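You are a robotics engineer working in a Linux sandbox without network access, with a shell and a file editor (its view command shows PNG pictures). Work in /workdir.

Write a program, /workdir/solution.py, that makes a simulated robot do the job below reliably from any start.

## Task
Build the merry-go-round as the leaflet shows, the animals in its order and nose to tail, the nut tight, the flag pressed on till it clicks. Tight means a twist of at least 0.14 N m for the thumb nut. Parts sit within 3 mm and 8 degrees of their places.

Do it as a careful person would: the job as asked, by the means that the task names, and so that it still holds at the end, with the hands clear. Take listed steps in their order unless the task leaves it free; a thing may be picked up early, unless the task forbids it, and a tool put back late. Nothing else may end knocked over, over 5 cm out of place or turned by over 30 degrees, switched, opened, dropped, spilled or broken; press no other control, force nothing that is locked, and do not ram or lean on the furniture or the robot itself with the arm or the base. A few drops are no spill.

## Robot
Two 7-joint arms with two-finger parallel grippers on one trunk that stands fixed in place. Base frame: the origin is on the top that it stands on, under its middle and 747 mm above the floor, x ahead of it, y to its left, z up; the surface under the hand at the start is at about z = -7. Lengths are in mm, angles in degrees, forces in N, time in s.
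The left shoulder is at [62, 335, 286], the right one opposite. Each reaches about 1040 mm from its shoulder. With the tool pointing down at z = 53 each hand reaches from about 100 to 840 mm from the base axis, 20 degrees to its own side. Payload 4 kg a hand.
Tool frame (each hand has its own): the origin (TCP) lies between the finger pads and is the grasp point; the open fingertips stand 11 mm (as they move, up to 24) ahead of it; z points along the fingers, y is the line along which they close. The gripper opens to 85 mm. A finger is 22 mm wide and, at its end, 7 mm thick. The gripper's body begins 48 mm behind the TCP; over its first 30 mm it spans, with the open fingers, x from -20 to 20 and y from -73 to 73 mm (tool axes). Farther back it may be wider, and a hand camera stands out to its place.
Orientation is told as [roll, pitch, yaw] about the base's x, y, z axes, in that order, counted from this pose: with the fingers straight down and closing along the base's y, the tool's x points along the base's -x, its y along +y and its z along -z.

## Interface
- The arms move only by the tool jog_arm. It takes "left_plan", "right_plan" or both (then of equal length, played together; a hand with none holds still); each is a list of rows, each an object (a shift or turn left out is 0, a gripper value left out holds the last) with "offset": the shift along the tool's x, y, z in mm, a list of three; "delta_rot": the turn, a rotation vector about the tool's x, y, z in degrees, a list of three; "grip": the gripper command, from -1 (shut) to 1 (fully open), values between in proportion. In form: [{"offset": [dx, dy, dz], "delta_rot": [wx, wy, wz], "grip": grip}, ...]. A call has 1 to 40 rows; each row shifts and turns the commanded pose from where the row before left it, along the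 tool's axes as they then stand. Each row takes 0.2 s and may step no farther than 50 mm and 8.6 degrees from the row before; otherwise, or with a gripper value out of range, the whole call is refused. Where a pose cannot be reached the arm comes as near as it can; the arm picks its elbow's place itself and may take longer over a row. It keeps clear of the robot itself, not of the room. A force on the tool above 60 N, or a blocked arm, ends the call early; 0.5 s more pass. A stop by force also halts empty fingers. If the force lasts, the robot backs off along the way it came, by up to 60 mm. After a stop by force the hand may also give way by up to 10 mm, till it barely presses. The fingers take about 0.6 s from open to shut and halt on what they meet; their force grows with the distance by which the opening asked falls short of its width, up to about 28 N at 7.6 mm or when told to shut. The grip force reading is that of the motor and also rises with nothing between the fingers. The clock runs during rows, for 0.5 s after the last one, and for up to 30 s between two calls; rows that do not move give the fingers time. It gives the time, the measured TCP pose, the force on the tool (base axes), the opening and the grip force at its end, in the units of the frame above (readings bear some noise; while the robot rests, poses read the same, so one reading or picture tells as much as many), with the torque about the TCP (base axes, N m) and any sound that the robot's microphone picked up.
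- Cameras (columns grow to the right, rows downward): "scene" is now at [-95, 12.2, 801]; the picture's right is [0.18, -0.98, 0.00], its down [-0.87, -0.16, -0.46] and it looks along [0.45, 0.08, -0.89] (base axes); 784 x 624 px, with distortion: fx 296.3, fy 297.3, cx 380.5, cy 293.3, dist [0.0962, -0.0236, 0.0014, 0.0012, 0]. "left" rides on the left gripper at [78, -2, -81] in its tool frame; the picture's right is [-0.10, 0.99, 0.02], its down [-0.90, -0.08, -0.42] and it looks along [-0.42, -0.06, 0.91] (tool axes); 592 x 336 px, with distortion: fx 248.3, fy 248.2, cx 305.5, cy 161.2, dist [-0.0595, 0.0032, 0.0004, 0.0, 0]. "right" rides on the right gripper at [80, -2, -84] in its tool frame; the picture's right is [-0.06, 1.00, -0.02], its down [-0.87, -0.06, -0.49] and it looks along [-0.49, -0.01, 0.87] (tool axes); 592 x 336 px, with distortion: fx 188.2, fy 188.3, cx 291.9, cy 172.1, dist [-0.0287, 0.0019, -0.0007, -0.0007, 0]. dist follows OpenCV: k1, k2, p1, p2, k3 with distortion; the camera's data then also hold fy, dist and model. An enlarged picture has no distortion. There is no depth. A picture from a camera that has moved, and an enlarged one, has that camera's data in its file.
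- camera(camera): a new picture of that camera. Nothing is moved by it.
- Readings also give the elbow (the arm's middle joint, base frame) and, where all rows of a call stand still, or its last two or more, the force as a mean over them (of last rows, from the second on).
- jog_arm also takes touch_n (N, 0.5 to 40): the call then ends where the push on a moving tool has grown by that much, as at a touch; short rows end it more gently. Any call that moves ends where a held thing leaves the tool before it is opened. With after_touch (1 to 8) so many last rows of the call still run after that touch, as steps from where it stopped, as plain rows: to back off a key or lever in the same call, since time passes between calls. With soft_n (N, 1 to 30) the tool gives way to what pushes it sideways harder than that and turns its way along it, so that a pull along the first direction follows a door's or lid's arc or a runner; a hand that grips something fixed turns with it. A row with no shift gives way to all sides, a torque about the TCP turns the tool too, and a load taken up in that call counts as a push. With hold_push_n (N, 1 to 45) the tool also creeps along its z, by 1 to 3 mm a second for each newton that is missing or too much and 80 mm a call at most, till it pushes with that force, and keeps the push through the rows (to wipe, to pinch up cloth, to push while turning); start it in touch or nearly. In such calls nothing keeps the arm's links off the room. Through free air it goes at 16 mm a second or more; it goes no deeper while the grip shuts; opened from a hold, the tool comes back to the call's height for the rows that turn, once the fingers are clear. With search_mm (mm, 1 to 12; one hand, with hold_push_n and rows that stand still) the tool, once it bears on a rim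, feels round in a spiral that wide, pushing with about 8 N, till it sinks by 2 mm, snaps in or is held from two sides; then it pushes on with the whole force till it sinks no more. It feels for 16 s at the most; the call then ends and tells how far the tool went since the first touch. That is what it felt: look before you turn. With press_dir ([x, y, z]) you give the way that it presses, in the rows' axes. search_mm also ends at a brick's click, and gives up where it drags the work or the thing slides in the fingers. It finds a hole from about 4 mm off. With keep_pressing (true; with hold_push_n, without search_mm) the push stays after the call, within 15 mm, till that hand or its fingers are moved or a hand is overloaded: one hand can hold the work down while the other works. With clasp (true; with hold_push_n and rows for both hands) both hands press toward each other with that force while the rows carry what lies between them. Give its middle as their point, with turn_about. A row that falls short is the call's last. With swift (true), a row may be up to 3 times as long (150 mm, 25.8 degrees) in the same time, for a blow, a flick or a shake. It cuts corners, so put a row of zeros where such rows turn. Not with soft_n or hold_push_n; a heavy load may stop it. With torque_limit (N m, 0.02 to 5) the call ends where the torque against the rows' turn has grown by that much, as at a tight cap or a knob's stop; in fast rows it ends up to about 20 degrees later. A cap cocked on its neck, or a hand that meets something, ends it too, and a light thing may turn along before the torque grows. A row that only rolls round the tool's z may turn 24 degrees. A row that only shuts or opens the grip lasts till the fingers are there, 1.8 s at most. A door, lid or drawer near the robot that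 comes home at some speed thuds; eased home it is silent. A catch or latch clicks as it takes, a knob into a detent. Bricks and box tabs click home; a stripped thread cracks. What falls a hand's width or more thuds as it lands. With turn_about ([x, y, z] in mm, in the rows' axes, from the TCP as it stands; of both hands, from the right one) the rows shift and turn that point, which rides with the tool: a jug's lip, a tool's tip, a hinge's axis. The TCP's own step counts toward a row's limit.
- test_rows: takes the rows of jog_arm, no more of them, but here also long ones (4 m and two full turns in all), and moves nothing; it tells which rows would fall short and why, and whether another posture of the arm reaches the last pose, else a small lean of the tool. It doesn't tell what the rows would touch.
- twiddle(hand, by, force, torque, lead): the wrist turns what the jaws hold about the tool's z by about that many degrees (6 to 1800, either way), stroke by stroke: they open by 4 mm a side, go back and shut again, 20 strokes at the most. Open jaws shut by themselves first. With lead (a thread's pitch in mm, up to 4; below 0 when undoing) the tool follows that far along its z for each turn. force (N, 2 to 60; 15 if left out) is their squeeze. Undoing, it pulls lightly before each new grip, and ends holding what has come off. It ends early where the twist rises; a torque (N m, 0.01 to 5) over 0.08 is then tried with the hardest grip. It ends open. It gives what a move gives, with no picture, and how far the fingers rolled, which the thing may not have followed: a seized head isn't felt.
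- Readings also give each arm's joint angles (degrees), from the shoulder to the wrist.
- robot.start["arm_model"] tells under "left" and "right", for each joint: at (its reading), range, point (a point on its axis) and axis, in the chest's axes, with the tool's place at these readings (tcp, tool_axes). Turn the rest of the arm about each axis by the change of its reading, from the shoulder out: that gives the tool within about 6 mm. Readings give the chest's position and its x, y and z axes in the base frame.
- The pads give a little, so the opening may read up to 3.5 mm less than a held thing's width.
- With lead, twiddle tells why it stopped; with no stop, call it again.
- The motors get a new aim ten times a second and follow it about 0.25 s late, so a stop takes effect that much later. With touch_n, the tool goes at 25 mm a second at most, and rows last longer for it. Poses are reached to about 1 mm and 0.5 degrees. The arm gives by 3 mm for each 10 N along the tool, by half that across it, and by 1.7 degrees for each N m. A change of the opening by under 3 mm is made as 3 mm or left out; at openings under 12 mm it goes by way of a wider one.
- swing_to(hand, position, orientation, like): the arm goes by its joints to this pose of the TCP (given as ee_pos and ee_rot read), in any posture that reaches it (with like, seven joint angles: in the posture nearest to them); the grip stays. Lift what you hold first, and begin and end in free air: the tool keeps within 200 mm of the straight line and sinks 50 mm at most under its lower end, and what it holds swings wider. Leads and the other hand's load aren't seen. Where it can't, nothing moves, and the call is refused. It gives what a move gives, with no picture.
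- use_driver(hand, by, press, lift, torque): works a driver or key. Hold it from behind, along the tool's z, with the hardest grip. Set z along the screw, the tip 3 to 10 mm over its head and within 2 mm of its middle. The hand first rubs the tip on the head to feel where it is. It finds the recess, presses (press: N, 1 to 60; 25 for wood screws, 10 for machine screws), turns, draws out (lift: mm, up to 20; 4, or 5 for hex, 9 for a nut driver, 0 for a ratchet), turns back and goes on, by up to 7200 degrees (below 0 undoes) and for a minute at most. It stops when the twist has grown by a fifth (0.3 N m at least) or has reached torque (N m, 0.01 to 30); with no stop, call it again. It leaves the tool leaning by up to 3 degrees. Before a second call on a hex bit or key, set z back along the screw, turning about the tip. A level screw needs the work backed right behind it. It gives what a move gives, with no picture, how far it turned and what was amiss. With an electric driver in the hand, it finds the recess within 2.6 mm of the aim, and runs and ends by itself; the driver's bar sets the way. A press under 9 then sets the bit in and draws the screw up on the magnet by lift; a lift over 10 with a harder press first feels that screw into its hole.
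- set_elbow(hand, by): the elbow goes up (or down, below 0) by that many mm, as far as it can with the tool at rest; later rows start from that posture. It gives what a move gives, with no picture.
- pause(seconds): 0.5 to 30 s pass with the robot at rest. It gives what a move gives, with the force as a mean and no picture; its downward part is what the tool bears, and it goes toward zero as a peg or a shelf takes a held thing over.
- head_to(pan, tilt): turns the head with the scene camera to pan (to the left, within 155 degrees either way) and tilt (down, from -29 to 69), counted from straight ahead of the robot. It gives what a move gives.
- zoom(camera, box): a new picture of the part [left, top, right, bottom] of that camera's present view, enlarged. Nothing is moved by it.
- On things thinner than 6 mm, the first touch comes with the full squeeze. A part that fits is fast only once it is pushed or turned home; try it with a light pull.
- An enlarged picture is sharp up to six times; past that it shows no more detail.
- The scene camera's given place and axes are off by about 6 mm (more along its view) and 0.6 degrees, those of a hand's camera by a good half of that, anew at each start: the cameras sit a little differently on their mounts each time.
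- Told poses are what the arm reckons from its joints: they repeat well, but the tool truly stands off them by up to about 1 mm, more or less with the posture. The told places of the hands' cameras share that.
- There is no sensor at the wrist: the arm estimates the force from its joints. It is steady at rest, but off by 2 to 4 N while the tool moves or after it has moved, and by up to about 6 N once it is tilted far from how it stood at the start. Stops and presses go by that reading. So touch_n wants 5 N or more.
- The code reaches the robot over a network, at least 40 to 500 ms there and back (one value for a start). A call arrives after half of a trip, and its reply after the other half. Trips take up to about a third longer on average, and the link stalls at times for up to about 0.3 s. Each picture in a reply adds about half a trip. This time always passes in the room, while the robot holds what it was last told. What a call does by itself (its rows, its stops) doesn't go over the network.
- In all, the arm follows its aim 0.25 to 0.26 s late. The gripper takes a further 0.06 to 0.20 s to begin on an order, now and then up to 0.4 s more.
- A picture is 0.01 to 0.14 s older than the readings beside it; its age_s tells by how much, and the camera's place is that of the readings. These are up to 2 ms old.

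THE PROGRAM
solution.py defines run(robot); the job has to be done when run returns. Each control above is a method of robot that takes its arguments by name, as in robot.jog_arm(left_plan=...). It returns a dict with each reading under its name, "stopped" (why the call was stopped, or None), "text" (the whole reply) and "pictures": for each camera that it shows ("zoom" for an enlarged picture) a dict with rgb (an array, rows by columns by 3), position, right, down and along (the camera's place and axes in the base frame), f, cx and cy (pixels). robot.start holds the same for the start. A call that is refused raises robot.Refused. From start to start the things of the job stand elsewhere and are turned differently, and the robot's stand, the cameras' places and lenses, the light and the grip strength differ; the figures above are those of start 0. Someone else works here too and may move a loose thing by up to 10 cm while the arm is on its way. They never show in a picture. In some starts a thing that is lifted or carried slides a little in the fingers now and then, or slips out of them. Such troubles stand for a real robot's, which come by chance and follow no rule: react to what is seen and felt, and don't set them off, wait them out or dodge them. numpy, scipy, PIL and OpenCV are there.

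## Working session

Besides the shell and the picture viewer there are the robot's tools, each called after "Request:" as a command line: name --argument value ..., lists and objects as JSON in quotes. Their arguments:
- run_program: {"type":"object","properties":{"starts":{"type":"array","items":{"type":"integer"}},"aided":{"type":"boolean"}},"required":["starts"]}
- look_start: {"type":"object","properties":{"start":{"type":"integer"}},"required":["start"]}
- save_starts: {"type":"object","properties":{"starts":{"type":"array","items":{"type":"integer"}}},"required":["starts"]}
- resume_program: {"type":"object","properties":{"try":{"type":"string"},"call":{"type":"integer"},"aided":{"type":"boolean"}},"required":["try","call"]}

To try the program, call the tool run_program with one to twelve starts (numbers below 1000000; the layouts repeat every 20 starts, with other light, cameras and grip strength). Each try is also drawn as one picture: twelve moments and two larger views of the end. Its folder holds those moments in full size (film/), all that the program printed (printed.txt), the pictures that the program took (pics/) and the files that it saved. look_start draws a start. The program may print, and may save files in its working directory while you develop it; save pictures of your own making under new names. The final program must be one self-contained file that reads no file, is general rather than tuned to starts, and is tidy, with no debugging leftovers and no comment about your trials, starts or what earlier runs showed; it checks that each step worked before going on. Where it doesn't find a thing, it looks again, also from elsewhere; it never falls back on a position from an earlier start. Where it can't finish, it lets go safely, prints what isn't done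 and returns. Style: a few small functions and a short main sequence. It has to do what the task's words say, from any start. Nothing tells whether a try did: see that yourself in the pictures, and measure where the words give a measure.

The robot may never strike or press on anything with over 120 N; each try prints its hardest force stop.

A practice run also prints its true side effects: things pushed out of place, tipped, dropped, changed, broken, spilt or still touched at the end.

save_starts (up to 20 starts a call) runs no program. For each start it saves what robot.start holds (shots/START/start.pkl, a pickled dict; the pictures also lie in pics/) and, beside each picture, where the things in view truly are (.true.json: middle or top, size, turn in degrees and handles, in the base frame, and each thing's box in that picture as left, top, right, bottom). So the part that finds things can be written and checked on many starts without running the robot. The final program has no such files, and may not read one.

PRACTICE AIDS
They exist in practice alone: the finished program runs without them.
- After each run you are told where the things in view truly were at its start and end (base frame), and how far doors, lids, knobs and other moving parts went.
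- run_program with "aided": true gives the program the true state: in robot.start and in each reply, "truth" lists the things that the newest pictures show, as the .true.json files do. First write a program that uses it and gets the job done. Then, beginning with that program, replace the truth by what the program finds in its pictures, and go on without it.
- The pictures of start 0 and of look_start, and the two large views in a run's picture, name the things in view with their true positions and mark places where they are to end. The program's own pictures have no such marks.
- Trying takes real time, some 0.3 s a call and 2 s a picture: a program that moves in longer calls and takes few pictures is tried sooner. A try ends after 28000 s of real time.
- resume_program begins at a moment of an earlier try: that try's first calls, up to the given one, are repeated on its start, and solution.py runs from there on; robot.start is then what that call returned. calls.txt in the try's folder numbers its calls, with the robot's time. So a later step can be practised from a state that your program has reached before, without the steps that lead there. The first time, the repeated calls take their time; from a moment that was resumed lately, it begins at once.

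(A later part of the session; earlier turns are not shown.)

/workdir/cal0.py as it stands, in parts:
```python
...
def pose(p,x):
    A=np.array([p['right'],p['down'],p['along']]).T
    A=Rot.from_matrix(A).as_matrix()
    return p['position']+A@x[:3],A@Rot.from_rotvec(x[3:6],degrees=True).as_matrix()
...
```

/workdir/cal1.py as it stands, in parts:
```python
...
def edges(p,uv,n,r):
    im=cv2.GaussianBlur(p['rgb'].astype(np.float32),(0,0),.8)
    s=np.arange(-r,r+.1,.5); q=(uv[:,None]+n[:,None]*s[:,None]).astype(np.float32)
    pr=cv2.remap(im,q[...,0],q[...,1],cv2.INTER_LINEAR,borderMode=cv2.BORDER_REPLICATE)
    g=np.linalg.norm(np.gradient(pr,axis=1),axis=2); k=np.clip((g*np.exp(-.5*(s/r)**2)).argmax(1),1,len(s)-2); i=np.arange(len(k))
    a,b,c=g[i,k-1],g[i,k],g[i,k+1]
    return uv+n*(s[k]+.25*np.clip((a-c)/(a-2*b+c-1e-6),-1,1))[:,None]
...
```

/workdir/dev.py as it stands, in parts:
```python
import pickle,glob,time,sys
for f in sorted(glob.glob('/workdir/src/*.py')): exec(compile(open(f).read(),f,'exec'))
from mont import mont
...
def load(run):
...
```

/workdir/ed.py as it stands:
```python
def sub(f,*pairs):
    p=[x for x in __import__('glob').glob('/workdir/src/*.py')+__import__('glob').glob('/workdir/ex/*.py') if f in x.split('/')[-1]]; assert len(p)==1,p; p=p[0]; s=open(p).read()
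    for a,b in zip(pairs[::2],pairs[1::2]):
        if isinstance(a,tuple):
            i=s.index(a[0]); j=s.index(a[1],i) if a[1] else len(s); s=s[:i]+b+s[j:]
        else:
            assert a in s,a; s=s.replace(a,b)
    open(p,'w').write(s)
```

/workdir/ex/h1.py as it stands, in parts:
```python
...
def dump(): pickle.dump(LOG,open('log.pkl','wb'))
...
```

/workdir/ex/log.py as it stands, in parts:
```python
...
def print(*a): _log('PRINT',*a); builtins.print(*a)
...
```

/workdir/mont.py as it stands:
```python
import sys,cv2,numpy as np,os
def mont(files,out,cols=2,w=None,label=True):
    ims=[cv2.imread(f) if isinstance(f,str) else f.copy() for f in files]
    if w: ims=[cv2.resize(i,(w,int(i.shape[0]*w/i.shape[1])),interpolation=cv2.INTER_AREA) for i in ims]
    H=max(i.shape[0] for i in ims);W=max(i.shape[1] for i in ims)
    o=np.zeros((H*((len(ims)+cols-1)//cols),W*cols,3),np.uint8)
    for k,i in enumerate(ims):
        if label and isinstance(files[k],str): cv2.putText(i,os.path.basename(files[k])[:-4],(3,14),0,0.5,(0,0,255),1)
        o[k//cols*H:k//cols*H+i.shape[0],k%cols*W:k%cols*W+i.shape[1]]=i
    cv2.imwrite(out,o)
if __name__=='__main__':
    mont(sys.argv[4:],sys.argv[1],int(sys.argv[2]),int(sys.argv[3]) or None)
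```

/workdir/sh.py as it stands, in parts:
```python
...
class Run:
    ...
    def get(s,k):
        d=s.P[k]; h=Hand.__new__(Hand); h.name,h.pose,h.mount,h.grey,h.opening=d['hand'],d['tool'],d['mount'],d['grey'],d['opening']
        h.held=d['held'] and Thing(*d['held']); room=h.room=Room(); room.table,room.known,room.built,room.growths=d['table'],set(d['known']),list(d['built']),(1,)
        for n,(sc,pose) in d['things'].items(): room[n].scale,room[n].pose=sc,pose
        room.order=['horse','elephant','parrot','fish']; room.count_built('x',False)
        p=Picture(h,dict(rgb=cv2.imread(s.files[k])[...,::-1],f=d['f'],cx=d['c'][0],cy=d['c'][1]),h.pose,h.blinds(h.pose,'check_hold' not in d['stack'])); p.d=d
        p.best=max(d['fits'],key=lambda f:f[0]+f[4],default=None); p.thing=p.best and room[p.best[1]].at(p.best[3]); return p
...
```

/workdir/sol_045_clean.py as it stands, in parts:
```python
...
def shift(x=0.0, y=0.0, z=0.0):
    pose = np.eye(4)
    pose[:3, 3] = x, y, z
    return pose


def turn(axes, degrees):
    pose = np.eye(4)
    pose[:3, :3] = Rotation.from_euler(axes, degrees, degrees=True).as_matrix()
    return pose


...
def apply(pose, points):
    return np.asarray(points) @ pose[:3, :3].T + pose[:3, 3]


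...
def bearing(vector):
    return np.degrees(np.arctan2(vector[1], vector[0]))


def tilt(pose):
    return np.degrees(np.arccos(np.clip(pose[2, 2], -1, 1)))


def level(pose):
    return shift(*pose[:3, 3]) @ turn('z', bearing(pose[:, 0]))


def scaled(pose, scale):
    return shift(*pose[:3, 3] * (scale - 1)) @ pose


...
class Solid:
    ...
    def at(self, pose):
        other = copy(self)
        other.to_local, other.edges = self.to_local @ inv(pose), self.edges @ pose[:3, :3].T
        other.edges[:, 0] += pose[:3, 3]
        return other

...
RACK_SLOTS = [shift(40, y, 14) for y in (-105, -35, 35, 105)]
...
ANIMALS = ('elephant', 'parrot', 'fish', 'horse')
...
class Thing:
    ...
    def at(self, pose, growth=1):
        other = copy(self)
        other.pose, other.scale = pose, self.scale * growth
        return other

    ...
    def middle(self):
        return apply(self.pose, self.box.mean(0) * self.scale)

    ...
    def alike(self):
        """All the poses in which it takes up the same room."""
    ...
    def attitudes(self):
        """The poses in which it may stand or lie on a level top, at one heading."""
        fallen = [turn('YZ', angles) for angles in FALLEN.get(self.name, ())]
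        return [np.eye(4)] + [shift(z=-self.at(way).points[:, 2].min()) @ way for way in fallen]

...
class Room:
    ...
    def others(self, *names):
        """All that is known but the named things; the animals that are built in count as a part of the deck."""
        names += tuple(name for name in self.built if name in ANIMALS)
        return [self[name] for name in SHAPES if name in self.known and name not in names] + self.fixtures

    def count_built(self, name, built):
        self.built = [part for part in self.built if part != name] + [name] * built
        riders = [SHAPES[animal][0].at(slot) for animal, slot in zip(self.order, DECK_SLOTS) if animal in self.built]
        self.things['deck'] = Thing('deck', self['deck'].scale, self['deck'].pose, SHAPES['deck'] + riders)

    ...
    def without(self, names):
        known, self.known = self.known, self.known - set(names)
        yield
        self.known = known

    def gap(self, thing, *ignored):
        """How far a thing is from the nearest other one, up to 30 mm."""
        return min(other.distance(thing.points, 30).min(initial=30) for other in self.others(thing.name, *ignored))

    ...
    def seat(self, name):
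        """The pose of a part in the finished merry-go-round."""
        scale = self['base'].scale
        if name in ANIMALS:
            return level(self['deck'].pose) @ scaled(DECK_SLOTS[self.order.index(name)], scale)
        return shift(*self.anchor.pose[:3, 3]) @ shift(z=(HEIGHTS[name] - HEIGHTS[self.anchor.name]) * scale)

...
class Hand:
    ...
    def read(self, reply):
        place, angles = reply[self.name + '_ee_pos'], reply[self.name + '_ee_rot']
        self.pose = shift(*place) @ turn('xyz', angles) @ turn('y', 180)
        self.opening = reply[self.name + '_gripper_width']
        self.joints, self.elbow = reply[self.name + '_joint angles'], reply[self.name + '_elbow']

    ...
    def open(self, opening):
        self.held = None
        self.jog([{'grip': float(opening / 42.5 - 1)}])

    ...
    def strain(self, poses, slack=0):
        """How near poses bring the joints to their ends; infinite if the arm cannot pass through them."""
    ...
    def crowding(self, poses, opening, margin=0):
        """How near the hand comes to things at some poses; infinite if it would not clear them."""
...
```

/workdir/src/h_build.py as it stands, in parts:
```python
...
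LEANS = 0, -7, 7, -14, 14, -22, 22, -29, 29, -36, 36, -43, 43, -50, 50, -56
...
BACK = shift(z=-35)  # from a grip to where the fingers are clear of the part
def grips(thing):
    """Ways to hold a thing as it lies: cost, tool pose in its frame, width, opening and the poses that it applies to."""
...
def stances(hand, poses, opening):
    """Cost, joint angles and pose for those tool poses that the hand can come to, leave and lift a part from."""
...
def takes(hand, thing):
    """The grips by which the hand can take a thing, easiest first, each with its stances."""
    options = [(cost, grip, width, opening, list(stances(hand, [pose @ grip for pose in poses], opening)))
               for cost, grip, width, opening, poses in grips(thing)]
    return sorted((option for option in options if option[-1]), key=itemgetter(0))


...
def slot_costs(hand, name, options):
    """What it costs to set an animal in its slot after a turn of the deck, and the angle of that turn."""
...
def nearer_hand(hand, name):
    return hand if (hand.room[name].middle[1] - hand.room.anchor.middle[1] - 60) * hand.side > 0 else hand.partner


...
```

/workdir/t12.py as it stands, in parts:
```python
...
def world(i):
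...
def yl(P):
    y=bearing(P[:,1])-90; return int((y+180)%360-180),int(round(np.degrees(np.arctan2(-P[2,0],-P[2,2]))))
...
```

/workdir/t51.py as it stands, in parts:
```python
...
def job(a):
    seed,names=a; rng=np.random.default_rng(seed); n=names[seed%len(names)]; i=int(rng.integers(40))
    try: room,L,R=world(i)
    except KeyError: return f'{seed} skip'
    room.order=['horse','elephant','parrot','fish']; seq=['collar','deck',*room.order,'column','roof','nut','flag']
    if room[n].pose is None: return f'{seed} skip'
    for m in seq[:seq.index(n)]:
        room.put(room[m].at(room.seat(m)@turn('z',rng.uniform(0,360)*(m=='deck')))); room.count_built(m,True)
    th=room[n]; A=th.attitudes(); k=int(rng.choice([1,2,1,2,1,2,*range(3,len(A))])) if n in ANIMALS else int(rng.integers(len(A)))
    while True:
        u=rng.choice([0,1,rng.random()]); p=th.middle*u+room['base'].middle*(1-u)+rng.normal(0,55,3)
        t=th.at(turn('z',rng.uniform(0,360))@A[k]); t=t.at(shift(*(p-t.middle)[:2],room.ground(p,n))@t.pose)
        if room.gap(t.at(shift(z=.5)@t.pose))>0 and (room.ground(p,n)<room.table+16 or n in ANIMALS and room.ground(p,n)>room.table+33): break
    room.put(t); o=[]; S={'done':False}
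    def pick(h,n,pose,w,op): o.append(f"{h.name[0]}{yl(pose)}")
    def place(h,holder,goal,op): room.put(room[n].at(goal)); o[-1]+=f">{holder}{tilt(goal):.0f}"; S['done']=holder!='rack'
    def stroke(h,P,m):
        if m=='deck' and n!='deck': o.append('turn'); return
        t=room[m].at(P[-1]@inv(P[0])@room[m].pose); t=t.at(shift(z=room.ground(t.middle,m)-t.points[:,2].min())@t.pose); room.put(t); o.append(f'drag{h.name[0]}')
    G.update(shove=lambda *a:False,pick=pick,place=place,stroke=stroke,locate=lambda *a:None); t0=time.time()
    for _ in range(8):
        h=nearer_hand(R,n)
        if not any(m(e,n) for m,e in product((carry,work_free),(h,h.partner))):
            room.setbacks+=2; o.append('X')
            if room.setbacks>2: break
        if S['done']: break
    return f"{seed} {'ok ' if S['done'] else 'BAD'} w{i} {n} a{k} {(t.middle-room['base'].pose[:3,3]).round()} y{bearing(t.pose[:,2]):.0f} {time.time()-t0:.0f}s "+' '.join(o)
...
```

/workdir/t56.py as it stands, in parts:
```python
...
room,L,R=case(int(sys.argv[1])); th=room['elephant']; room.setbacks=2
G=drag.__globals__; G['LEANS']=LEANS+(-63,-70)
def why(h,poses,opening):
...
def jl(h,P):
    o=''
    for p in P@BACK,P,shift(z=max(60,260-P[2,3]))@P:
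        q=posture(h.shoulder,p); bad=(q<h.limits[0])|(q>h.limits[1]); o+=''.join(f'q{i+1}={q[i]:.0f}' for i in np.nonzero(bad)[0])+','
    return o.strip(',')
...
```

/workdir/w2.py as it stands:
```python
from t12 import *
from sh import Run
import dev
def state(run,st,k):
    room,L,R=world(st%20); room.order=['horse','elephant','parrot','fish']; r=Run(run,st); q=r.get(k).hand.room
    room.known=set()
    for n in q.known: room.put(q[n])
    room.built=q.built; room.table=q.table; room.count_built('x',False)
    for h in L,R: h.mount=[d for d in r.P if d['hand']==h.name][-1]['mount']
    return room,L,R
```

```bash
cd /workdir && timeout 570 python t51.py 1000 1080 > /tmp/mc.txt 2>&1; grep -c ok /tmp/mc.txt; grep -v " ok " /tmp/mc.txt | cut -c1-200; grep " ok " /tmp/mc.txt | grep "drag\| [0-9][0-9][0-9]s\| [4-9][0-9]s" | cut -c1-200
```

```text
26
1024 BAD w22 elephant a2 [214. -98.   5.] y-109 86s X X
1004 ok  w29 elephant a1 [-62. -41.  46.] y-116 45s r(-116, 0)>rack90 r(81, -43)>rack0 turn r(-9, -22)>deck0
1005 ok  w17 parrot a1 [ 233. -405.    5.] y-20 42s r(-164, 29)>rack48 r(64, -24)>deck0
1007 ok  w2 horse a1 [  68. -157.   18.] y-159 37s dragr r(-158, 29)>rack90 r(-92, 43)>rack0 r(-2, -22)>deck0
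1008 ok  w14 elephant a2 [63. 12. 43.] y-100 89s dragl dragr r(80, -36)>rack90 turn r(-58, -43)>deck0
1009 ok  w29 parrot a1 [ 100. -325.   20.] y-133 106s dragr r(82, 22)>rack48 turn r(50, -10)>deck0
1011 ok  w11 horse a2 [-34. 109.   5.] y-118 23s dragl l(61, 0)>rack90 turn r(180, 29)>deck0
1016 ok  w25 elephant a1 [-40.  97.   5.] y-98 44s dragr l(-98, -14)>rack90 r(137, -50)>rack0 r(-13, -29)>deck0
1020 ok  w34 elephant a2 [ -49. -366.    5.] y-96 23s dragr r(83, -36)>rack90 turn r(-58, -36)>deck0
1023 ok  w10 horse a2 [-34. -24.  45.] y-36 21s dragr r(-36, -50)>deck0
1019 ok  w13 horse a1 [ 148. -218.   18.] y-178 156s dragr dragr X r(2, 0)>rack90 r(8, -43)>rack0 r(8, -22)>deck0
```

```bash
cd /workdir && cat > t58.py <<'EOF'
import sys; sys.argv[1:]=['58']
exec(open('t56.py').read().split("print([(s[:2")[0])
G['LEANS']=LEANS[:16]
thing=th
ways = [thing.at(way) for way in thing.attitudes()[thing.name in ANIMALS:] if tilt(way) < tilt(thing.pose) + 25]
way=sorted(ways, key=lambda way: -way.pose[2, :3] @ thing.pose[2, :3])[0]
good=[(g,op) for c,g,w,op,poses in grips(th) if poses and any(list(stances(R,[s@g],op)) and R.crowding([shift(z=z)@s@g for z in (0,15,30)],w)<np.inf for s in slots)]
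print([(yl(th.pose@g),round(op)) for g,op in good]); g,op=good[-1]
for site in [(-115,200,0),(-115,125,0),(-115,50,0),(-115,-25,0),(-115,-100,0),(110,170,0),(0,-190,0),(-35,-45,14)]:
    print(site,apply(rack,np.array(site)*th.scale).round())
    for yaw in range(0,360,30):
        top=rack @ scaled(shift(*site), thing.scale) @ turn('z', yaw) @ shift(*-way.middle[:2]) @ way.alike()[0]; P=top@g
        j=jl(R,P)
        if len(j)<16: print('   ',yl(P),round(room.gap(th.at(top),'rack')),why(R,[P,P@BACK],op),j,R.strain([P])<np.inf,R.crowding([P,P@BACK],op)<np.inf)
EOF
timeout 400 python t58.py
```

```text
0.8374502479465368 [183.46 -60.23  -2.38] 90.33129201184953 154.30708490751692 -7.442982887783124 -9.0 [310.97  20.91  50.74] [270.   47.   69.2]
[((154, -50), 59), ((154, -50), 51), ((154, -56), 59), ((154, -56), 51), ((-25, 50), 59), ((-25, 50), 51)]
(-115, 200, 0) [168. -17.  -9.]
    (-175, 50) 19 base-13.7 deck-10.8 table-5.2   True False
    (-145, 50) 18 base-13.7 coll-8.4 deck-11.2 table-5.2   True False
    (-115, 50) 16 base-13.7 deck-8.7 table-5.2  q5=116 True False
    (-85, 50) 20 base-2.0 deck-7.4 arm-36.3 table-5.2  q5=114 True False
    (125, 50) 23 deck-1.3 colu-9.2 rack-12.5 table-5.2  q4=79,q4=89 False False
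    (154, 50) 18 base-2.9 deck-7.4 rack-12.5 table-5.2   True False
(-115, 125, 0) [174. -90.  -9.]
    (-175, 50) 30 deck1.1 colu-1.8 rack-12.5 table-5.2   True False
    (-145, 50) 30 base-13.7 deck-12.7 rack-0.5 table-5.2   True False
    (-115, 50) 30 base-13.7 coll-5.7 deck-10.2 rack-4.9 table-5.2   True False
    (-85, 50) 30 deck0.2 rack-0.8 table-5.2   True False
    (125, 50) 30 colu-7.4 rack-12.5 table-5.2  q4=77 False False
    (154, 50) 30 colu-7.6 fish-10.4 rack-12.5 table-5.2   True False
(-115, 50, 0) [ 180. -162.   -9.]
    (-175, 50) 22 colu-8.1 fish-10.9 rack-12.5 table-5.2   True False
    (-145, 50) 29 colu-7.2 rack-12.5 table-5.2   True False
    (-115, 50) 30 base-10.6 deck-8.8 rack-4.9 table-5.2   True False
    (-85, 50) 24 nut3.2 rack-1.4 table-5.2   True False
    (125, 50) 27 colu-6.5 parr1.9 rack-12.5 table-5.2   True False
    (154, 50) 23 colu-7.5 rack-12.5 table-5.2   True False
(-115, -25, 0) [ 187. -235.   -9.]
    (-175, 50) 30 colu-6.9 fish-1.3 rack-12.5 table-5.2   True False
    (-145, 50) 30 colu-7.9 fish-9.1 rack-12.5 table-5.2   True False
    (-115, 50) 30 base-4.0 colu-8.0 rack-12.5 table-5.2   True False
    (-85, 50) 30 colu3.2 rack-1.4 table-5.2   True False
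    (95, 50) 30 rack-2.2 table-5.2  q3=145,q3=147 False False
    (125, 50) 30 rack-7.8 table-5.2   True False
    (154, 50) 30 parr-10.1 rack-12.5 table-5.2   True False
(-115, -100, 0) [ 193. -308.   -9.]
    (-175, 50) 30 parr-8.8 rack-12.5 table-5.2   True False
    (-145, 50) 30 fish-2.4 rack-12.5 table-5.2   True False
    (-115, 50) 30 colu-9.5 fish-1.8 rack-12.5 table-5.2   True False
    (-85, 50) 30 rack-1.4 table-5.2   True False
    (64, 50) 30 arm-13.0 table-5.2  q3=146,q3=149 False False
    (95, 50) 30 rack-2.2 table-5.2   True False
    (125, 50) 30 rack-5.6 table-5.2   True False
    (154, 50) 30 rack-0.9 table-5.2   True False
(110, 170, 0) [388. -27.  -9.]
    (-175, 50) 30 leaf-16.5 table-5.2  q5=126 True False
    (-115, 50) 30 table-5.2  q5=120,,q5=135 True False
    (-85, 50) 30 base1.6 deck-9.0 table-5.2  q5=116 True False
    (-55, 50) 30 base-13.7 deck-10.2 table-5.2   True False
    (-25, 50) 30 base-13.7 coll-8.7 deck-11.6 rack1.4 mast-4.0 table-5.2   True False
    (95, 50) 30 rack2.2 table-5.2  q4=85,q4=91 False False
    (125, 50) 30 leaf-13.8 table-5.2   True False
    (154, 50) 30 leaf-17.7 table-5.2   True False
(0, -190, 0) [ 312. -385.   -9.]
    (-175, 50) 30 table-5.2   True False
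    (-145, 50) 29 parr-8.3 rack0.6 leaf-17.7 table-5.2   True False
    (-115, 50) 30 parr-9.4 rack-12.5 table-5.2   True False
    (-85, 50) 30 parr-8.4 rack-12.5 table-5.2   True False
    (64, 50) 30 table-5.2   True False
    (95, 50) 30 table-5.2   True False
    (125, 50) 30 flag3.4 table-5.2   True False
    (154, 50) 30 table-5.2   True False
(-35, -45, 14) [ 266. -248.    5.]
    (-175, 50) 30 parr-5.6 fish2.3 rack1.2 leaf-17.7   True False
    (-145, 50) 30 colu-3.4 fish-7.0 rack1.2 leaf4.0   True False
    (-115, 50) 30 colu-5.0 fish-6.4 rack-5.2   True False
    (-85, 50) 30 colu-7.0 fish-1.4 rack-5.2   True False
    (-55, 50) 30 colu-6.0 rack1.2 mast-47.5   True False
    (95, 50) 30 parr-6.2 rack1.2   True False
    (125, 50) 30 parr-8.8 rack1.2   True False
    (154, 50) 30 parr-7.7 rack1.2   True False
```

```bash
cd /workdir && cat > /tmp/e.py <<'EOF'
import sys; sys.path.insert(0,'/workdir')
from ed import sub
sub('h_build',
"BACK = shift(z=-35)",
"""SITES = [*product((-5, -35), range(105, -106, -35), [14]), *product([-115], range(200, -101, -60), [0]),
         *product((-110, -55, 0), (-190, -240), [0])]  # on and around the rack, for putting a part down on its way
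BACK = shift(z=-35)""",
"def plan(hand, name, options, goals):",
'''def comes_down(hand, pose, width):
    return hand.crowding([shift(z=z) @ pose for z in (0, 15, 30)], width) < np.inf


def plan(hand, name, options, goals):''',
"hand.crowding([shift(z=z) @ end[2] for z in (0, 15, 30)], width) < np.inf:","comes_down(hand, end[2], width):",
("def stopover(","def nearer_hand("),
'''def stops(hand, thing, goals):
    """Poses of a thing at roomy sites from which one take brings it to a goal."""
    room, rack = hand.room, level(hand.room['rack'].pose)
    ways = [thing.at(way) for way in thing.attitudes()[thing.name in ANIMALS:] if tilt(way) < tilt(thing.pose) + 25]
    for way in sorted(ways, key=lambda way: -way.pose[2, :3] @ thing.pose[2, :3])[:3]:
        with room.without([thing.name]):
            serving = [(grip, opening, poses) for _, grip, width, opening, poses in grips(way) if poses and any(
                comes_down(hand, end[2], width) for end in stances(hand, [goal @ grip for goal in goals], opening))]
        sites = [rack @ scaled(shift(*site), thing.scale) @ turn('z', yaw) @ shift(*-way.middle[:2])
                 for site, yaw in product(SITES, range(0, 360, 30))]
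        gaps = [room.gap(way.at(site @ way.pose), 'rack') for site in sites]
        for gap, site in sorted(zip(gaps, sites), key=itemgetter(0), reverse=True):
            if gap > 20 and any(any(stances(hand, [site @ pose @ grip for pose in poses], opening))
                                for grip, opening, poses in serving):
                yield site @ way.alike()[0]


def stopover(hand, thing, options, seats):
    """A plan that puts a thing down, in a slot of the rack if it can, so that another grip takes it on from there."""
    room, name, taker, rack = hand.room, thing.name, nearer_hand(hand, 'rack'), level(hand.room['rack'].pose)
    slots = [rack @ scaled(slot, thing.scale) @ turn('z', yaw) for slot, yaw in product(RACK_SLOTS, (0, 180))]
    slots = [slot for slot in slots if name in ANIMALS and room.gap(thing.at(slot), 'rack') > 5]
    for slot in slots:
        first = plan(hand, name, options, [slot])[1]
        onward = first and takes(taker, thing.at(slot))
        if onward and (tilt(thing.pose) > 45 or any(cost < np.inf for cost, _ in slot_costs(taker, name, onward))):
            return first
    return next(filter(None, (plan(hand, name, options, [stop])[1] for stop in stops(taker, thing, seats + slots))), None)


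''')
EOF
python /tmp/e.py; awk 'length>125' src/*.py; timeout 200 python t55.py 58; (timeout 1500 python t51.py 1000 1080 > /tmp/mc.txt 2>&1; timeout 900 python t51.py 2000 2040 collar column nut flag > /tmp/mc2.txt 2>&1)
```

```text
0.8374502479465368 [183.46 -60.23  -2.38] 90.33129201184953 154.30708490751692 -7.442982887783124 -9.0 [310.97  20.91  50.74] [270.   47.   69.2]
PICK right (154, -7) (44.68571428571428, 58.68571428571428)
PLACE rack [ 236.76 -110.99    9.46] 89.99999999999999 34.99999999999999
right 30 [(-25, -56), (-25, -50), (-25, -43), (-25, -36), (-25, -29), (-25, -22), (-25, -14), (-25, -7), (154, -7), (154, 0), (154, 7), (154, 14), (154, 22), (154, 29), (154, 36)] True 3.8313090801239014
PICK left (154, 0) (44.68571428571428, 58.68571428571428)
PLACE rack [ 236.76 -110.99    9.46] 89.99999999999999 35.0
left 12 [(-25, -14), (-25, -7), (154, -7), (154, 0), (154, 7), (154, 14)] True 3.481107711791992
Still running in the background as job /tmp/bash_jobs.1000/afd2d79ddef2 (pid 15895).
```

```bash
cd /workdir && for f in /tmp/mc.txt /tmp/mc2.txt; do grep -c ok $f; grep -v " ok " $f | cut -c1-200; grep " ok " $f | grep " X \| [0-9][0-9][0-9]s" | cut -c1-200; done
```

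```text
56
1024 BAD w22 elephant a2 [214. -98.   5.] y-109 140s X X
1028 BAD w23 elephant a5 [ 240. -150.   19.] y-92 211s X X
1043 BAD w26 horse a2 [ 157. -201.   18.] y135 141s X X
1037 BAD w15 parrot a1 [ -4. -57.  43.] y157 293s dragr X X
1049 BAD w37 parrot a1 [-40.   2.  49.] y-131 158s dragr X X
1058 ok  w39 fish a1 [ 128. -408.    5.] y-136 106s dragr r(44, 22)>rack0 turn r(172, 29)>deck0
grep: /tmp/mc2.txt: No such file or directory
grep: /tmp/mc2.txt: No such file or directory
grep: /tmp/mc2.txt: No such file or directory
```

```bash
cd /workdir && kill -- -$(cat /tmp/bash_jobs.1000/afd2d79ddef2/pid); sed -i "s#glob.glob('/workdir/src/\*.py')#glob.glob('/workdir/'+__import__('os').environ.get('SRC','src')+'/*.py')#" dev.py; cat > t59.py <<'EOF'
import t51,sys
from multiprocessing import Pool
if not hasattr(t51,'work_free'): t51.work_free=t51.drag
for r in Pool(2).imap_unordered(t51.job,[(int(s),t51.ANIMALS) for s in sys.argv[1:]]): print(r,flush=True)
EOF
export OMP_NUM_THREADS=1 OPENBLAS_NUM_THREADS=1; SRC=src_bak_ctx12 timeout 560 python t59.py 1024 1028 1043 1037 1049
```

```text
1024 BAD w22 elephant a2 [214. -98.   5.] y-109 23s X X
1028 BAD w23 elephant a5 [ 240. -150.   19.] y-92 31s X X
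1043 BAD w26 horse a2 [ 157. -201.   18.] y135 85s X X
1037 ok  w15 parrot a1 [ -4. -57.  43.] y157 168s dragr l(-167, -14)>rack90 r(-140, 50)>rack0 turn r(5, -22)>deck0
1049 BAD w37 parrot a1 [-40.   2.  49.] y-131 273s dragr X X
```

```bash
cd /workdir && python - <<'EOF'
s=open('t51.py').read()
s=s.replace("            room.setbacks+=2; o.append('X')","            room.setbacks+=2; o.append('X'+str([sorted({yl(p[2]) for x in takes(e,room[n]) for p in x[-1]}) for e in (R,L)])+str((room[n].middle-room['base'].pose[:3,3]).round()))\n            if __import__('os').environ.get('ONCE'): pickle.dump((room.known,room.built,{k:t.pose for k,t in room.things.items()},i,n),open(f'/tmp/bad{seed}.pkl','wb')); break")
open('t51.py','w').write(s)
EOF
export OMP_NUM_THREADS=1 OPENBLAS_NUM_THREADS=1; ONCE=1 timeout 500 python t59.py 1037 1049 1043 1028 1024
cat > t60.py <<'EOF'
from w2 import *
ims=[]
for seed in sys.argv[1:]:
    known,built,poses,i,n=pickle.load(open(f'/tmp/bad{seed}.pkl','rb')); room,L,R=world(i); room.order=['horse','elephant','parrot','fish']
    for k,p in poses.items(): room[k].pose=p
    room.known,room.built=known,built; room.count_built('x',False); im=np.full((420,420,3),255,np.uint8); c=room[n].middle
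    for t in room.others():
        for p in apply(t.pose,t.edges[:,0]*t.scale): cv2.circle(im,(int(210-(p[1]-c[1])*1.3),int(210-(p[0]-c[0])*1.3)),0,(0,0,255) if t.name==n else (0,0,0),-1)
    cv2.putText(im,seed,(3,20),0,.7,(255,0,0),2); ims.append(im)
mont(ims,'v/a.png',3)
EOF
python t60.py 1037 1049 1043 1028 1024
```

```text
1049 BAD w37 parrot a1 [-40.   2.  49.] y-131 96s dragr X[[(-96, -14), (-96, -7), (-96, 0), (-96, 7), (83, -7), (83, 0), (83, 7), (83, 14)], [(-96, -14), (-96, -7), (-96, 0), (-96, 7), (83, -7), (83, 0), (83, 7), (83, 14)]][-53. -25.  49.]
1043 BAD w26 horse a2 [ 157. -201.   18.] y135 69s X[[(-44, -50), (-44, -43), (-44, -36), (-44, -29), (135, 29), (135, 36), (135, 43), (135, 50)], []][ 157. -201.   18.]
1037 BAD w15 parrot a1 [ -4. -57.  43.] y157 175s dragr X[[], []][  31. -107.    5.]
1024 BAD w22 elephant a2 [214. -98.   5.] y-109 70s X[[], []][214. -98.   5.]
1028 BAD w23 elephant a5 [ 240. -150.   19.] y-92 106s X[[], []][ 240. -150.   19.]
```

View /workdir/v/a.png

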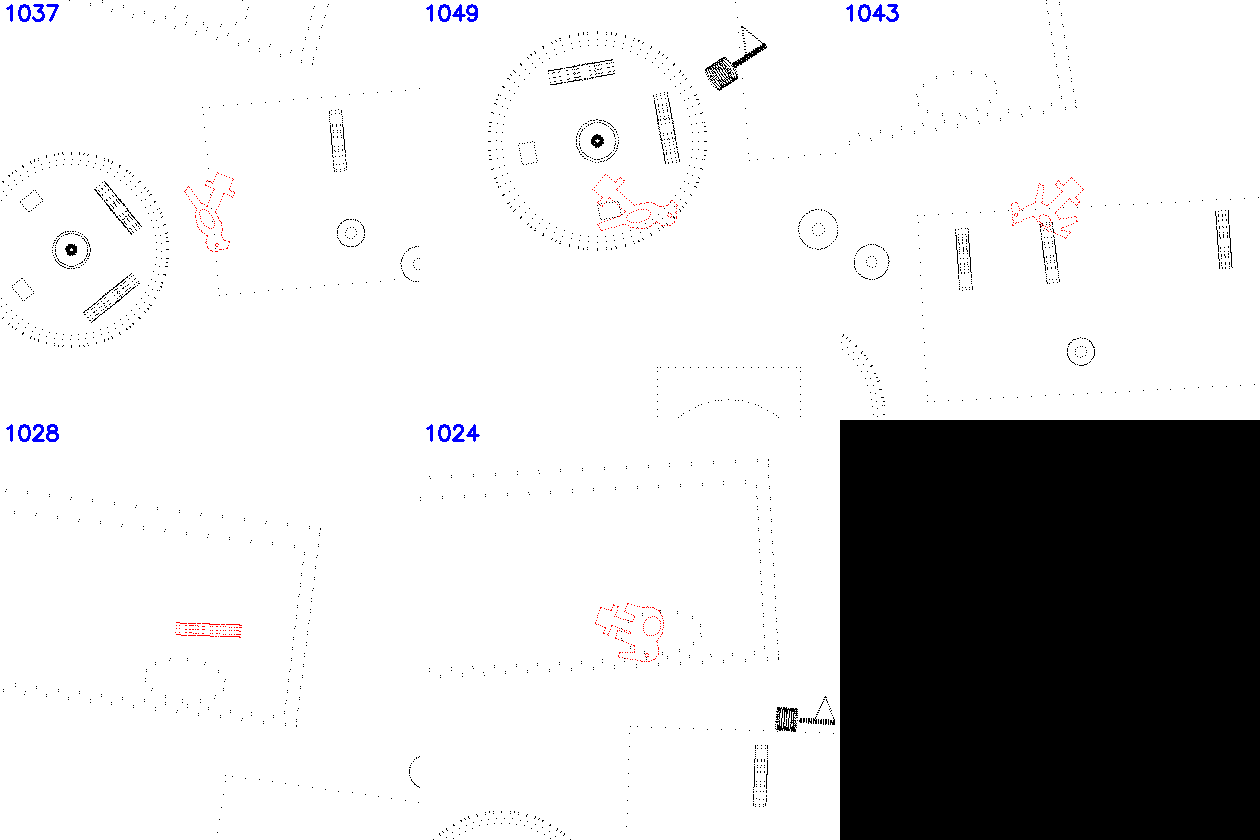

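```bash
cd /workdir && cat > t61.py <<'EOF'
from w2 import *
known,built,poses,i,n=pickle.load(open(f'/tmp/bad{sys.argv[1]}.pkl','rb')); room,L,R=world(i); room.order=['horse','elephant','parrot','fish']
for k,p in poses.items(): room[k].pose=p
room.known,room.built=known,built; room.count_built('x',False); thing=room[n]; rack=level(room['rack'].pose); hand=R
slots = [rack @ scaled(slot, thing.scale) @ turn('z', yaw) for slot, yaw in product(RACK_SLOTS, (0, 180))]
slots = [slot for slot in slots if room.gap(thing.at(slot), 'rack') > 5]; goals=[room.seat(n)]+slots; print(len(slots))
ways = [thing.at(way) for way in thing.attitudes()[1:] if tilt(way) < tilt(thing.pose) + 25]
for way in sorted(ways, key=lambda way: -way.pose[2, :3] @ thing.pose[2, :3]):
    with room.without([thing.name]):
        print(tilt(way.pose),way.pose[2,:3],[(yl(poses[0]@grip), round(opening)) for _, grip, width, opening, poses in grips(way) if poses and any(comes_down(hand, end[2], width) for end in stances(hand, [goal @ grip for goal in goals], opening))][:12])
o=takes(R,thing); t0=time.time()
for s in stops(R,thing,goals): print(apply(inv(rack),thing.at(s).middle).round(),round(bearing(s[:,2])),plan(R,n,o,[s])[0])
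print(time.time()-t0)
EOF
export OMP_NUM_THREADS=1 OPENBLAS_NUM_THREADS=1; timeout 500 python t61.py 1049; grep " parrot a[12]" /tmp/mc.txt | cut -c1-150
```

```text
6
89.99999999999999 [-0.  1.  0.] []
72.0 [-0.95  0.    0.31] [((0, -34), 25), ((0, -34), 17), ((0, -41), 25), ((0, -41), 17), ((0, -48), 25), ((0, -48), 17), ((0, -55), 25), ((0, -55), 17), ((0, -62), 25), ((0, -62), 17), ((0, -68), 25), ((0, -68), 17)]
48.00000000000001 [0.74 0.   0.67] [((0, 10), 25), ((0, 10), 17), ((0, 17), 25), ((0, 17), 17), ((0, 24), 25), ((0, 24), 17), ((0, 31), 25), ((0, 31), 17), ((0, 38), 25), ((0, 38), 17), ((-180, -10), 25), ((-180, -10), 17)]
89.99999999999999 [-0. -1.  0.] [((-35, -43), 35), ((-35, -43), 27), ((-35, -50), 35), ((-35, -50), 27), ((-35, -56), 35), ((-35, -56), 27), ((145, 29), 35), ((145, 29), 27), ((145, 36), 35), ((145, 36), 27), ((145, 43), 35), ((145, 43), 27)]
[-5.  0. 35.] 35 inf
[ -5. -38.  35.] 5 inf
[ -5. -38.  35.] 35 inf
[ -5. -38.  35.] 65 inf
[ -5. -38.  35.] 95 inf
[ -5. -38.  35.] 125 inf
[ -5. -38.  35.] -85 inf
[ -5. -38.  35.] -55 inf
[ -5. -38.  35.] -25 inf
[ -5. -76.  35.] 35 inf
[ -5. -76.  35.] 65 inf
[-38.   0.  35.] -25 inf
[-38. -38.  35.] 5 inf
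[-38. -38.  35.] 35 inf
[-38. -38.  35.] 65 inf
[-38. -38.  35.] 95 inf
[-38. -38.  35.] 125 inf
[-38. -38.  35.] -85 inf
[-38. -38.  35.] -55 inf
[-38. -38.  35.] -25 inf
[-38. -76.  35.] 5 inf
[-38. -76.  35.] 35 inf
[-38. -76.  35.] 65 inf
[-38. -76.  35.] 95 inf
[-38. -76.  35.] 125 inf
[-38. -76.  35.] -55 inf
[-38. -76.  35.] -25 inf
[ -38. -114.   35.] 65 inf
[ -38. -114.   35.] 95 inf
[ -38. -114.   35.] 125 inf
[-124.   22.   20.] 5 inf
[-124.   22.   20.] 35 inf
[-124.   22.   20.] 65 inf
[-124.   22.   20.] 95 inf
[-124.   22.   20.] -55 inf
[-124.   22.   20.] -25 inf
[-124.  -43.   20.] 5 inf
[-124.  -43.   20.] 35 inf
[-124.  -43.   20.] 65 inf
[-124.  -43.   20.] 95 inf
[-124.  -43.   20.] -55 inf
[-124.  -43.   20.] -25 inf
[-124. -108.   20.] 5 inf
[-124. -108.   20.] 35 inf
[-124. -108.   20.] 65 inf
[-124. -108.   20.] 95 inf
[-124. -108.   20.] -25 inf
[-119. -206.   20.] 5 inf
[-119. -206.   20.] 35 inf
[-119. -206.   20.] 65 inf
[-119. -260.   20.] 5 inf
[-119. -260.   20.] 35 inf
[-119. -260.   20.] 65 inf
[ -60. -206.   20.] 5 inf
[ -60. -206.   20.] 35 inf
[ -60. -206.   20.] 65 inf
[ -60. -206.   20.] 95 inf
[ -60. -260.   20.] 5 inf
[ -60. -260.   20.] 35 inf
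[ -60. -260.   20.] 65 inf
[   0. -206.   20.] 5 inf
[   0. -206.   20.] 35 inf
[   0. -206.   20.] 65 inf
[   0. -206.   20.] 95 inf
[   0. -260.   20.] 5 inf
[   0. -260.   20.] 35 inf
[   0. -260.   20.] 65 inf
[   0. -260.   20.] 95 inf
[-38.   0.  35.] 5 inf
[-5.  0. 35.] 5 inf
[ -38. -114.   35.] 35 inf
[ -38. -114.   35.] -25 inf
[-124.  151.   20.] -25 inf
[ -38. -114.   35.] 5 inf
[-38. 114.  35.] 125 inf
[ -5. -76.  35.] 95 inf
[-38. 114.  35.] -55 inf
[-5.  0. 42.] 35 inf
[ -5. -38.  42.] -85 inf
[ -5. -38.  42.] -55 inf
[ -5. -38.  42.] -25 inf
[ -5. -38.  42.] 5 inf
[ -5. -38.  42.] 35 inf
[ -5. -38.  42.] 65 inf
[ -5. -38.  42.] 95 inf
[ -5. -38.  42.] 125 inf
[ -5. -76.  42.] 35 inf
[ -5. -76.  42.] 65 inf
[-38. 114.  42.] -55 inf
[-38. 114.  42.] -25 inf
[-38. 114.  42.] 5 inf
[-38. 114.  42.] 35 inf
[-38. 114.  42.] 65 inf
[-38. 114.  42.] 155 inf
[-38.   0.  42.] -25 inf
[-38.   0.  42.] 155 inf
[-38. -38.  42.] -85 inf
[-38. -38.  42.] -55 inf
[-38. -38.  42.] -25 inf
[-38. -38.  42.] 5 inf
[-38. -38.  42.] 35 inf
[-38. -38.  42.] 65 inf
[-38. -38.  42.] 95 inf
[-38. -38.  42.] 125 inf
[-38. -76.  42.] -85 inf
[-38. -76.  42.] -55 inf
[-38. -76.  42.] -25 inf
[-38. -76.  42.] 5 inf
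[-38. -76.  42.] 35 inf
[-38. -76.  42.] 65 inf
[-38. -76.  42.] 95 inf
[-38. -76.  42.] 125 inf
[ -38. -114.   42.] -85 inf
[ -38. -114.   42.] -55 inf
[ -38. -114.   42.] -25 inf
[ -38. -114.   42.] 5 inf
[ -38. -114.   42.] 35 inf
[ -38. -114.   42.] 65 inf
[ -38. -114.   42.] 95 inf
[ -38. -114.   42.] 125 inf
[-124.   22.   26.] -55 inf
[-124.   22.   26.] -25 inf
[-124.   22.   26.] 5 inf
[-124.   22.   26.] 35 inf
[-124.   22.   26.] 65 inf
[-124.   22.   26.] 95 inf
[-124.   22.   26.] 125 inf
[-124.  -43.   26.] -55 inf
[-124.  -43.   26.] -25 inf
[-124.  -43.   26.] 5 inf
[-124.  -43.   26.] 35 inf
[-124.  -43.   26.] 65 inf
[-124.  -43.   26.] 95 inf
[-124. -108.   26.] -25 inf
[-124. -108.   26.] 5 inf
[-124. -108.   26.] 35 inf
[-124. -108.   26.] 65 inf
[-124. -108.   26.] 95 inf
[-119. -206.   26.] -25 inf
[-119. -206.   26.] 5 inf
[-119. -206.   26.] 35 inf
[-119. -206.   26.] 65 inf
[-119. -260.   26.] 5 inf
[-119. -260.   26.] 35 inf
[-119. -260.   26.] 65 inf
[ -60. -206.   26.] -85 inf
[ -60. -206.   26.] -55 inf
[ -60. -206.   26.] -25 inf
[ -60. -206.   26.] 5 inf
[ -60. -206.   26.] 35 inf
[ -60. -206.   26.] 65 inf
[ -60. -206.   26.] 95 inf
[ -60. -260.   26.] 5 inf
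[ -60. -260.   26.] 35 inf
[ -60. -260.   26.] 65 inf
[   0. -206.   26.] -85 inf
[   0. -206.   26.] -55 inf
[   0. -206.   26.] -25 inf
[   0. -206.   26.] 5 inf
[   0. -206.   26.] 35 inf
[   0. -206.   26.] 65 inf
[   0. -206.   26.] 95 inf
[   0. -260.   26.] 5 inf
[   0. -260.   26.] 35 inf
[   0. -260.   26.] 65 inf
[   0. -260.   26.] 95 inf
[-5.  0. 42.] 5 inf
[-38.   0.  42.] 5 inf
[ -5. -76.  42.] 5 inf
[-124.  151.   26.] -25 inf
[-124.  151.   26.] -175 inf
[-124.  151.   26.] 5 inf
[-38. 114.  42.] 125 inf
[-38. 114.  42.] 95 inf
[-5.  0. 42.] 65 inf
[ -5. -76.  42.] -85 inf
[ -5. -76.  42.] -55 inf
[ -5. -76.  42.] -25 inf
[-5.  0. 42.] 155 inf
[-38.   0.  42.] 125 inf
[ -5. -76.  42.] 95 inf
[-38.  -0.  42.] 35 inf
[-5.  0. 42.] 125 inf
[-5.  0. 42.] 95 inf
[-38. 114.  42.] -85 inf
[-124.  151.   26.] -55 inf
[-38.   0.  42.] 65 inf
[-38.   0.  42.] 95 inf
16.7751042842865
1001 ok  w36 parrot a2 [  43. -327.   18.] y47 16s turn r(12, -36)>deck0
1005 ok  w17 parrot a1 [ 233. -405.    5.] y-20 24s r(-164, 29)>rack48 r(-145, 17)>deck0
1009 ok  w29 parrot a1 [ 100. -325.   20.] y-133 75s dragr r(82, 22)>rack48 turn r(50, -10)>deck0
1021 ok  w6 parrot a2 [  68. -168.   18.] y-78 14s r(-112, 29)>rack90 turn r(119, -43)>deck0
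1037 BAD w15 parrot a1 [ -4. -57.  43.] y157 293s dragr X X
1049 BAD w37 parrot a1 [-40.   2.  49.] y-131 158s dragr X X
1057 ok  w33 parrot a2 [ 89. -75.   5.] y75 1s r(-140, 14)>deck0
1061 ok  w38 parrot a2 [ 201. -345.    5.] y31 1s r(175, 29)>deck0
```

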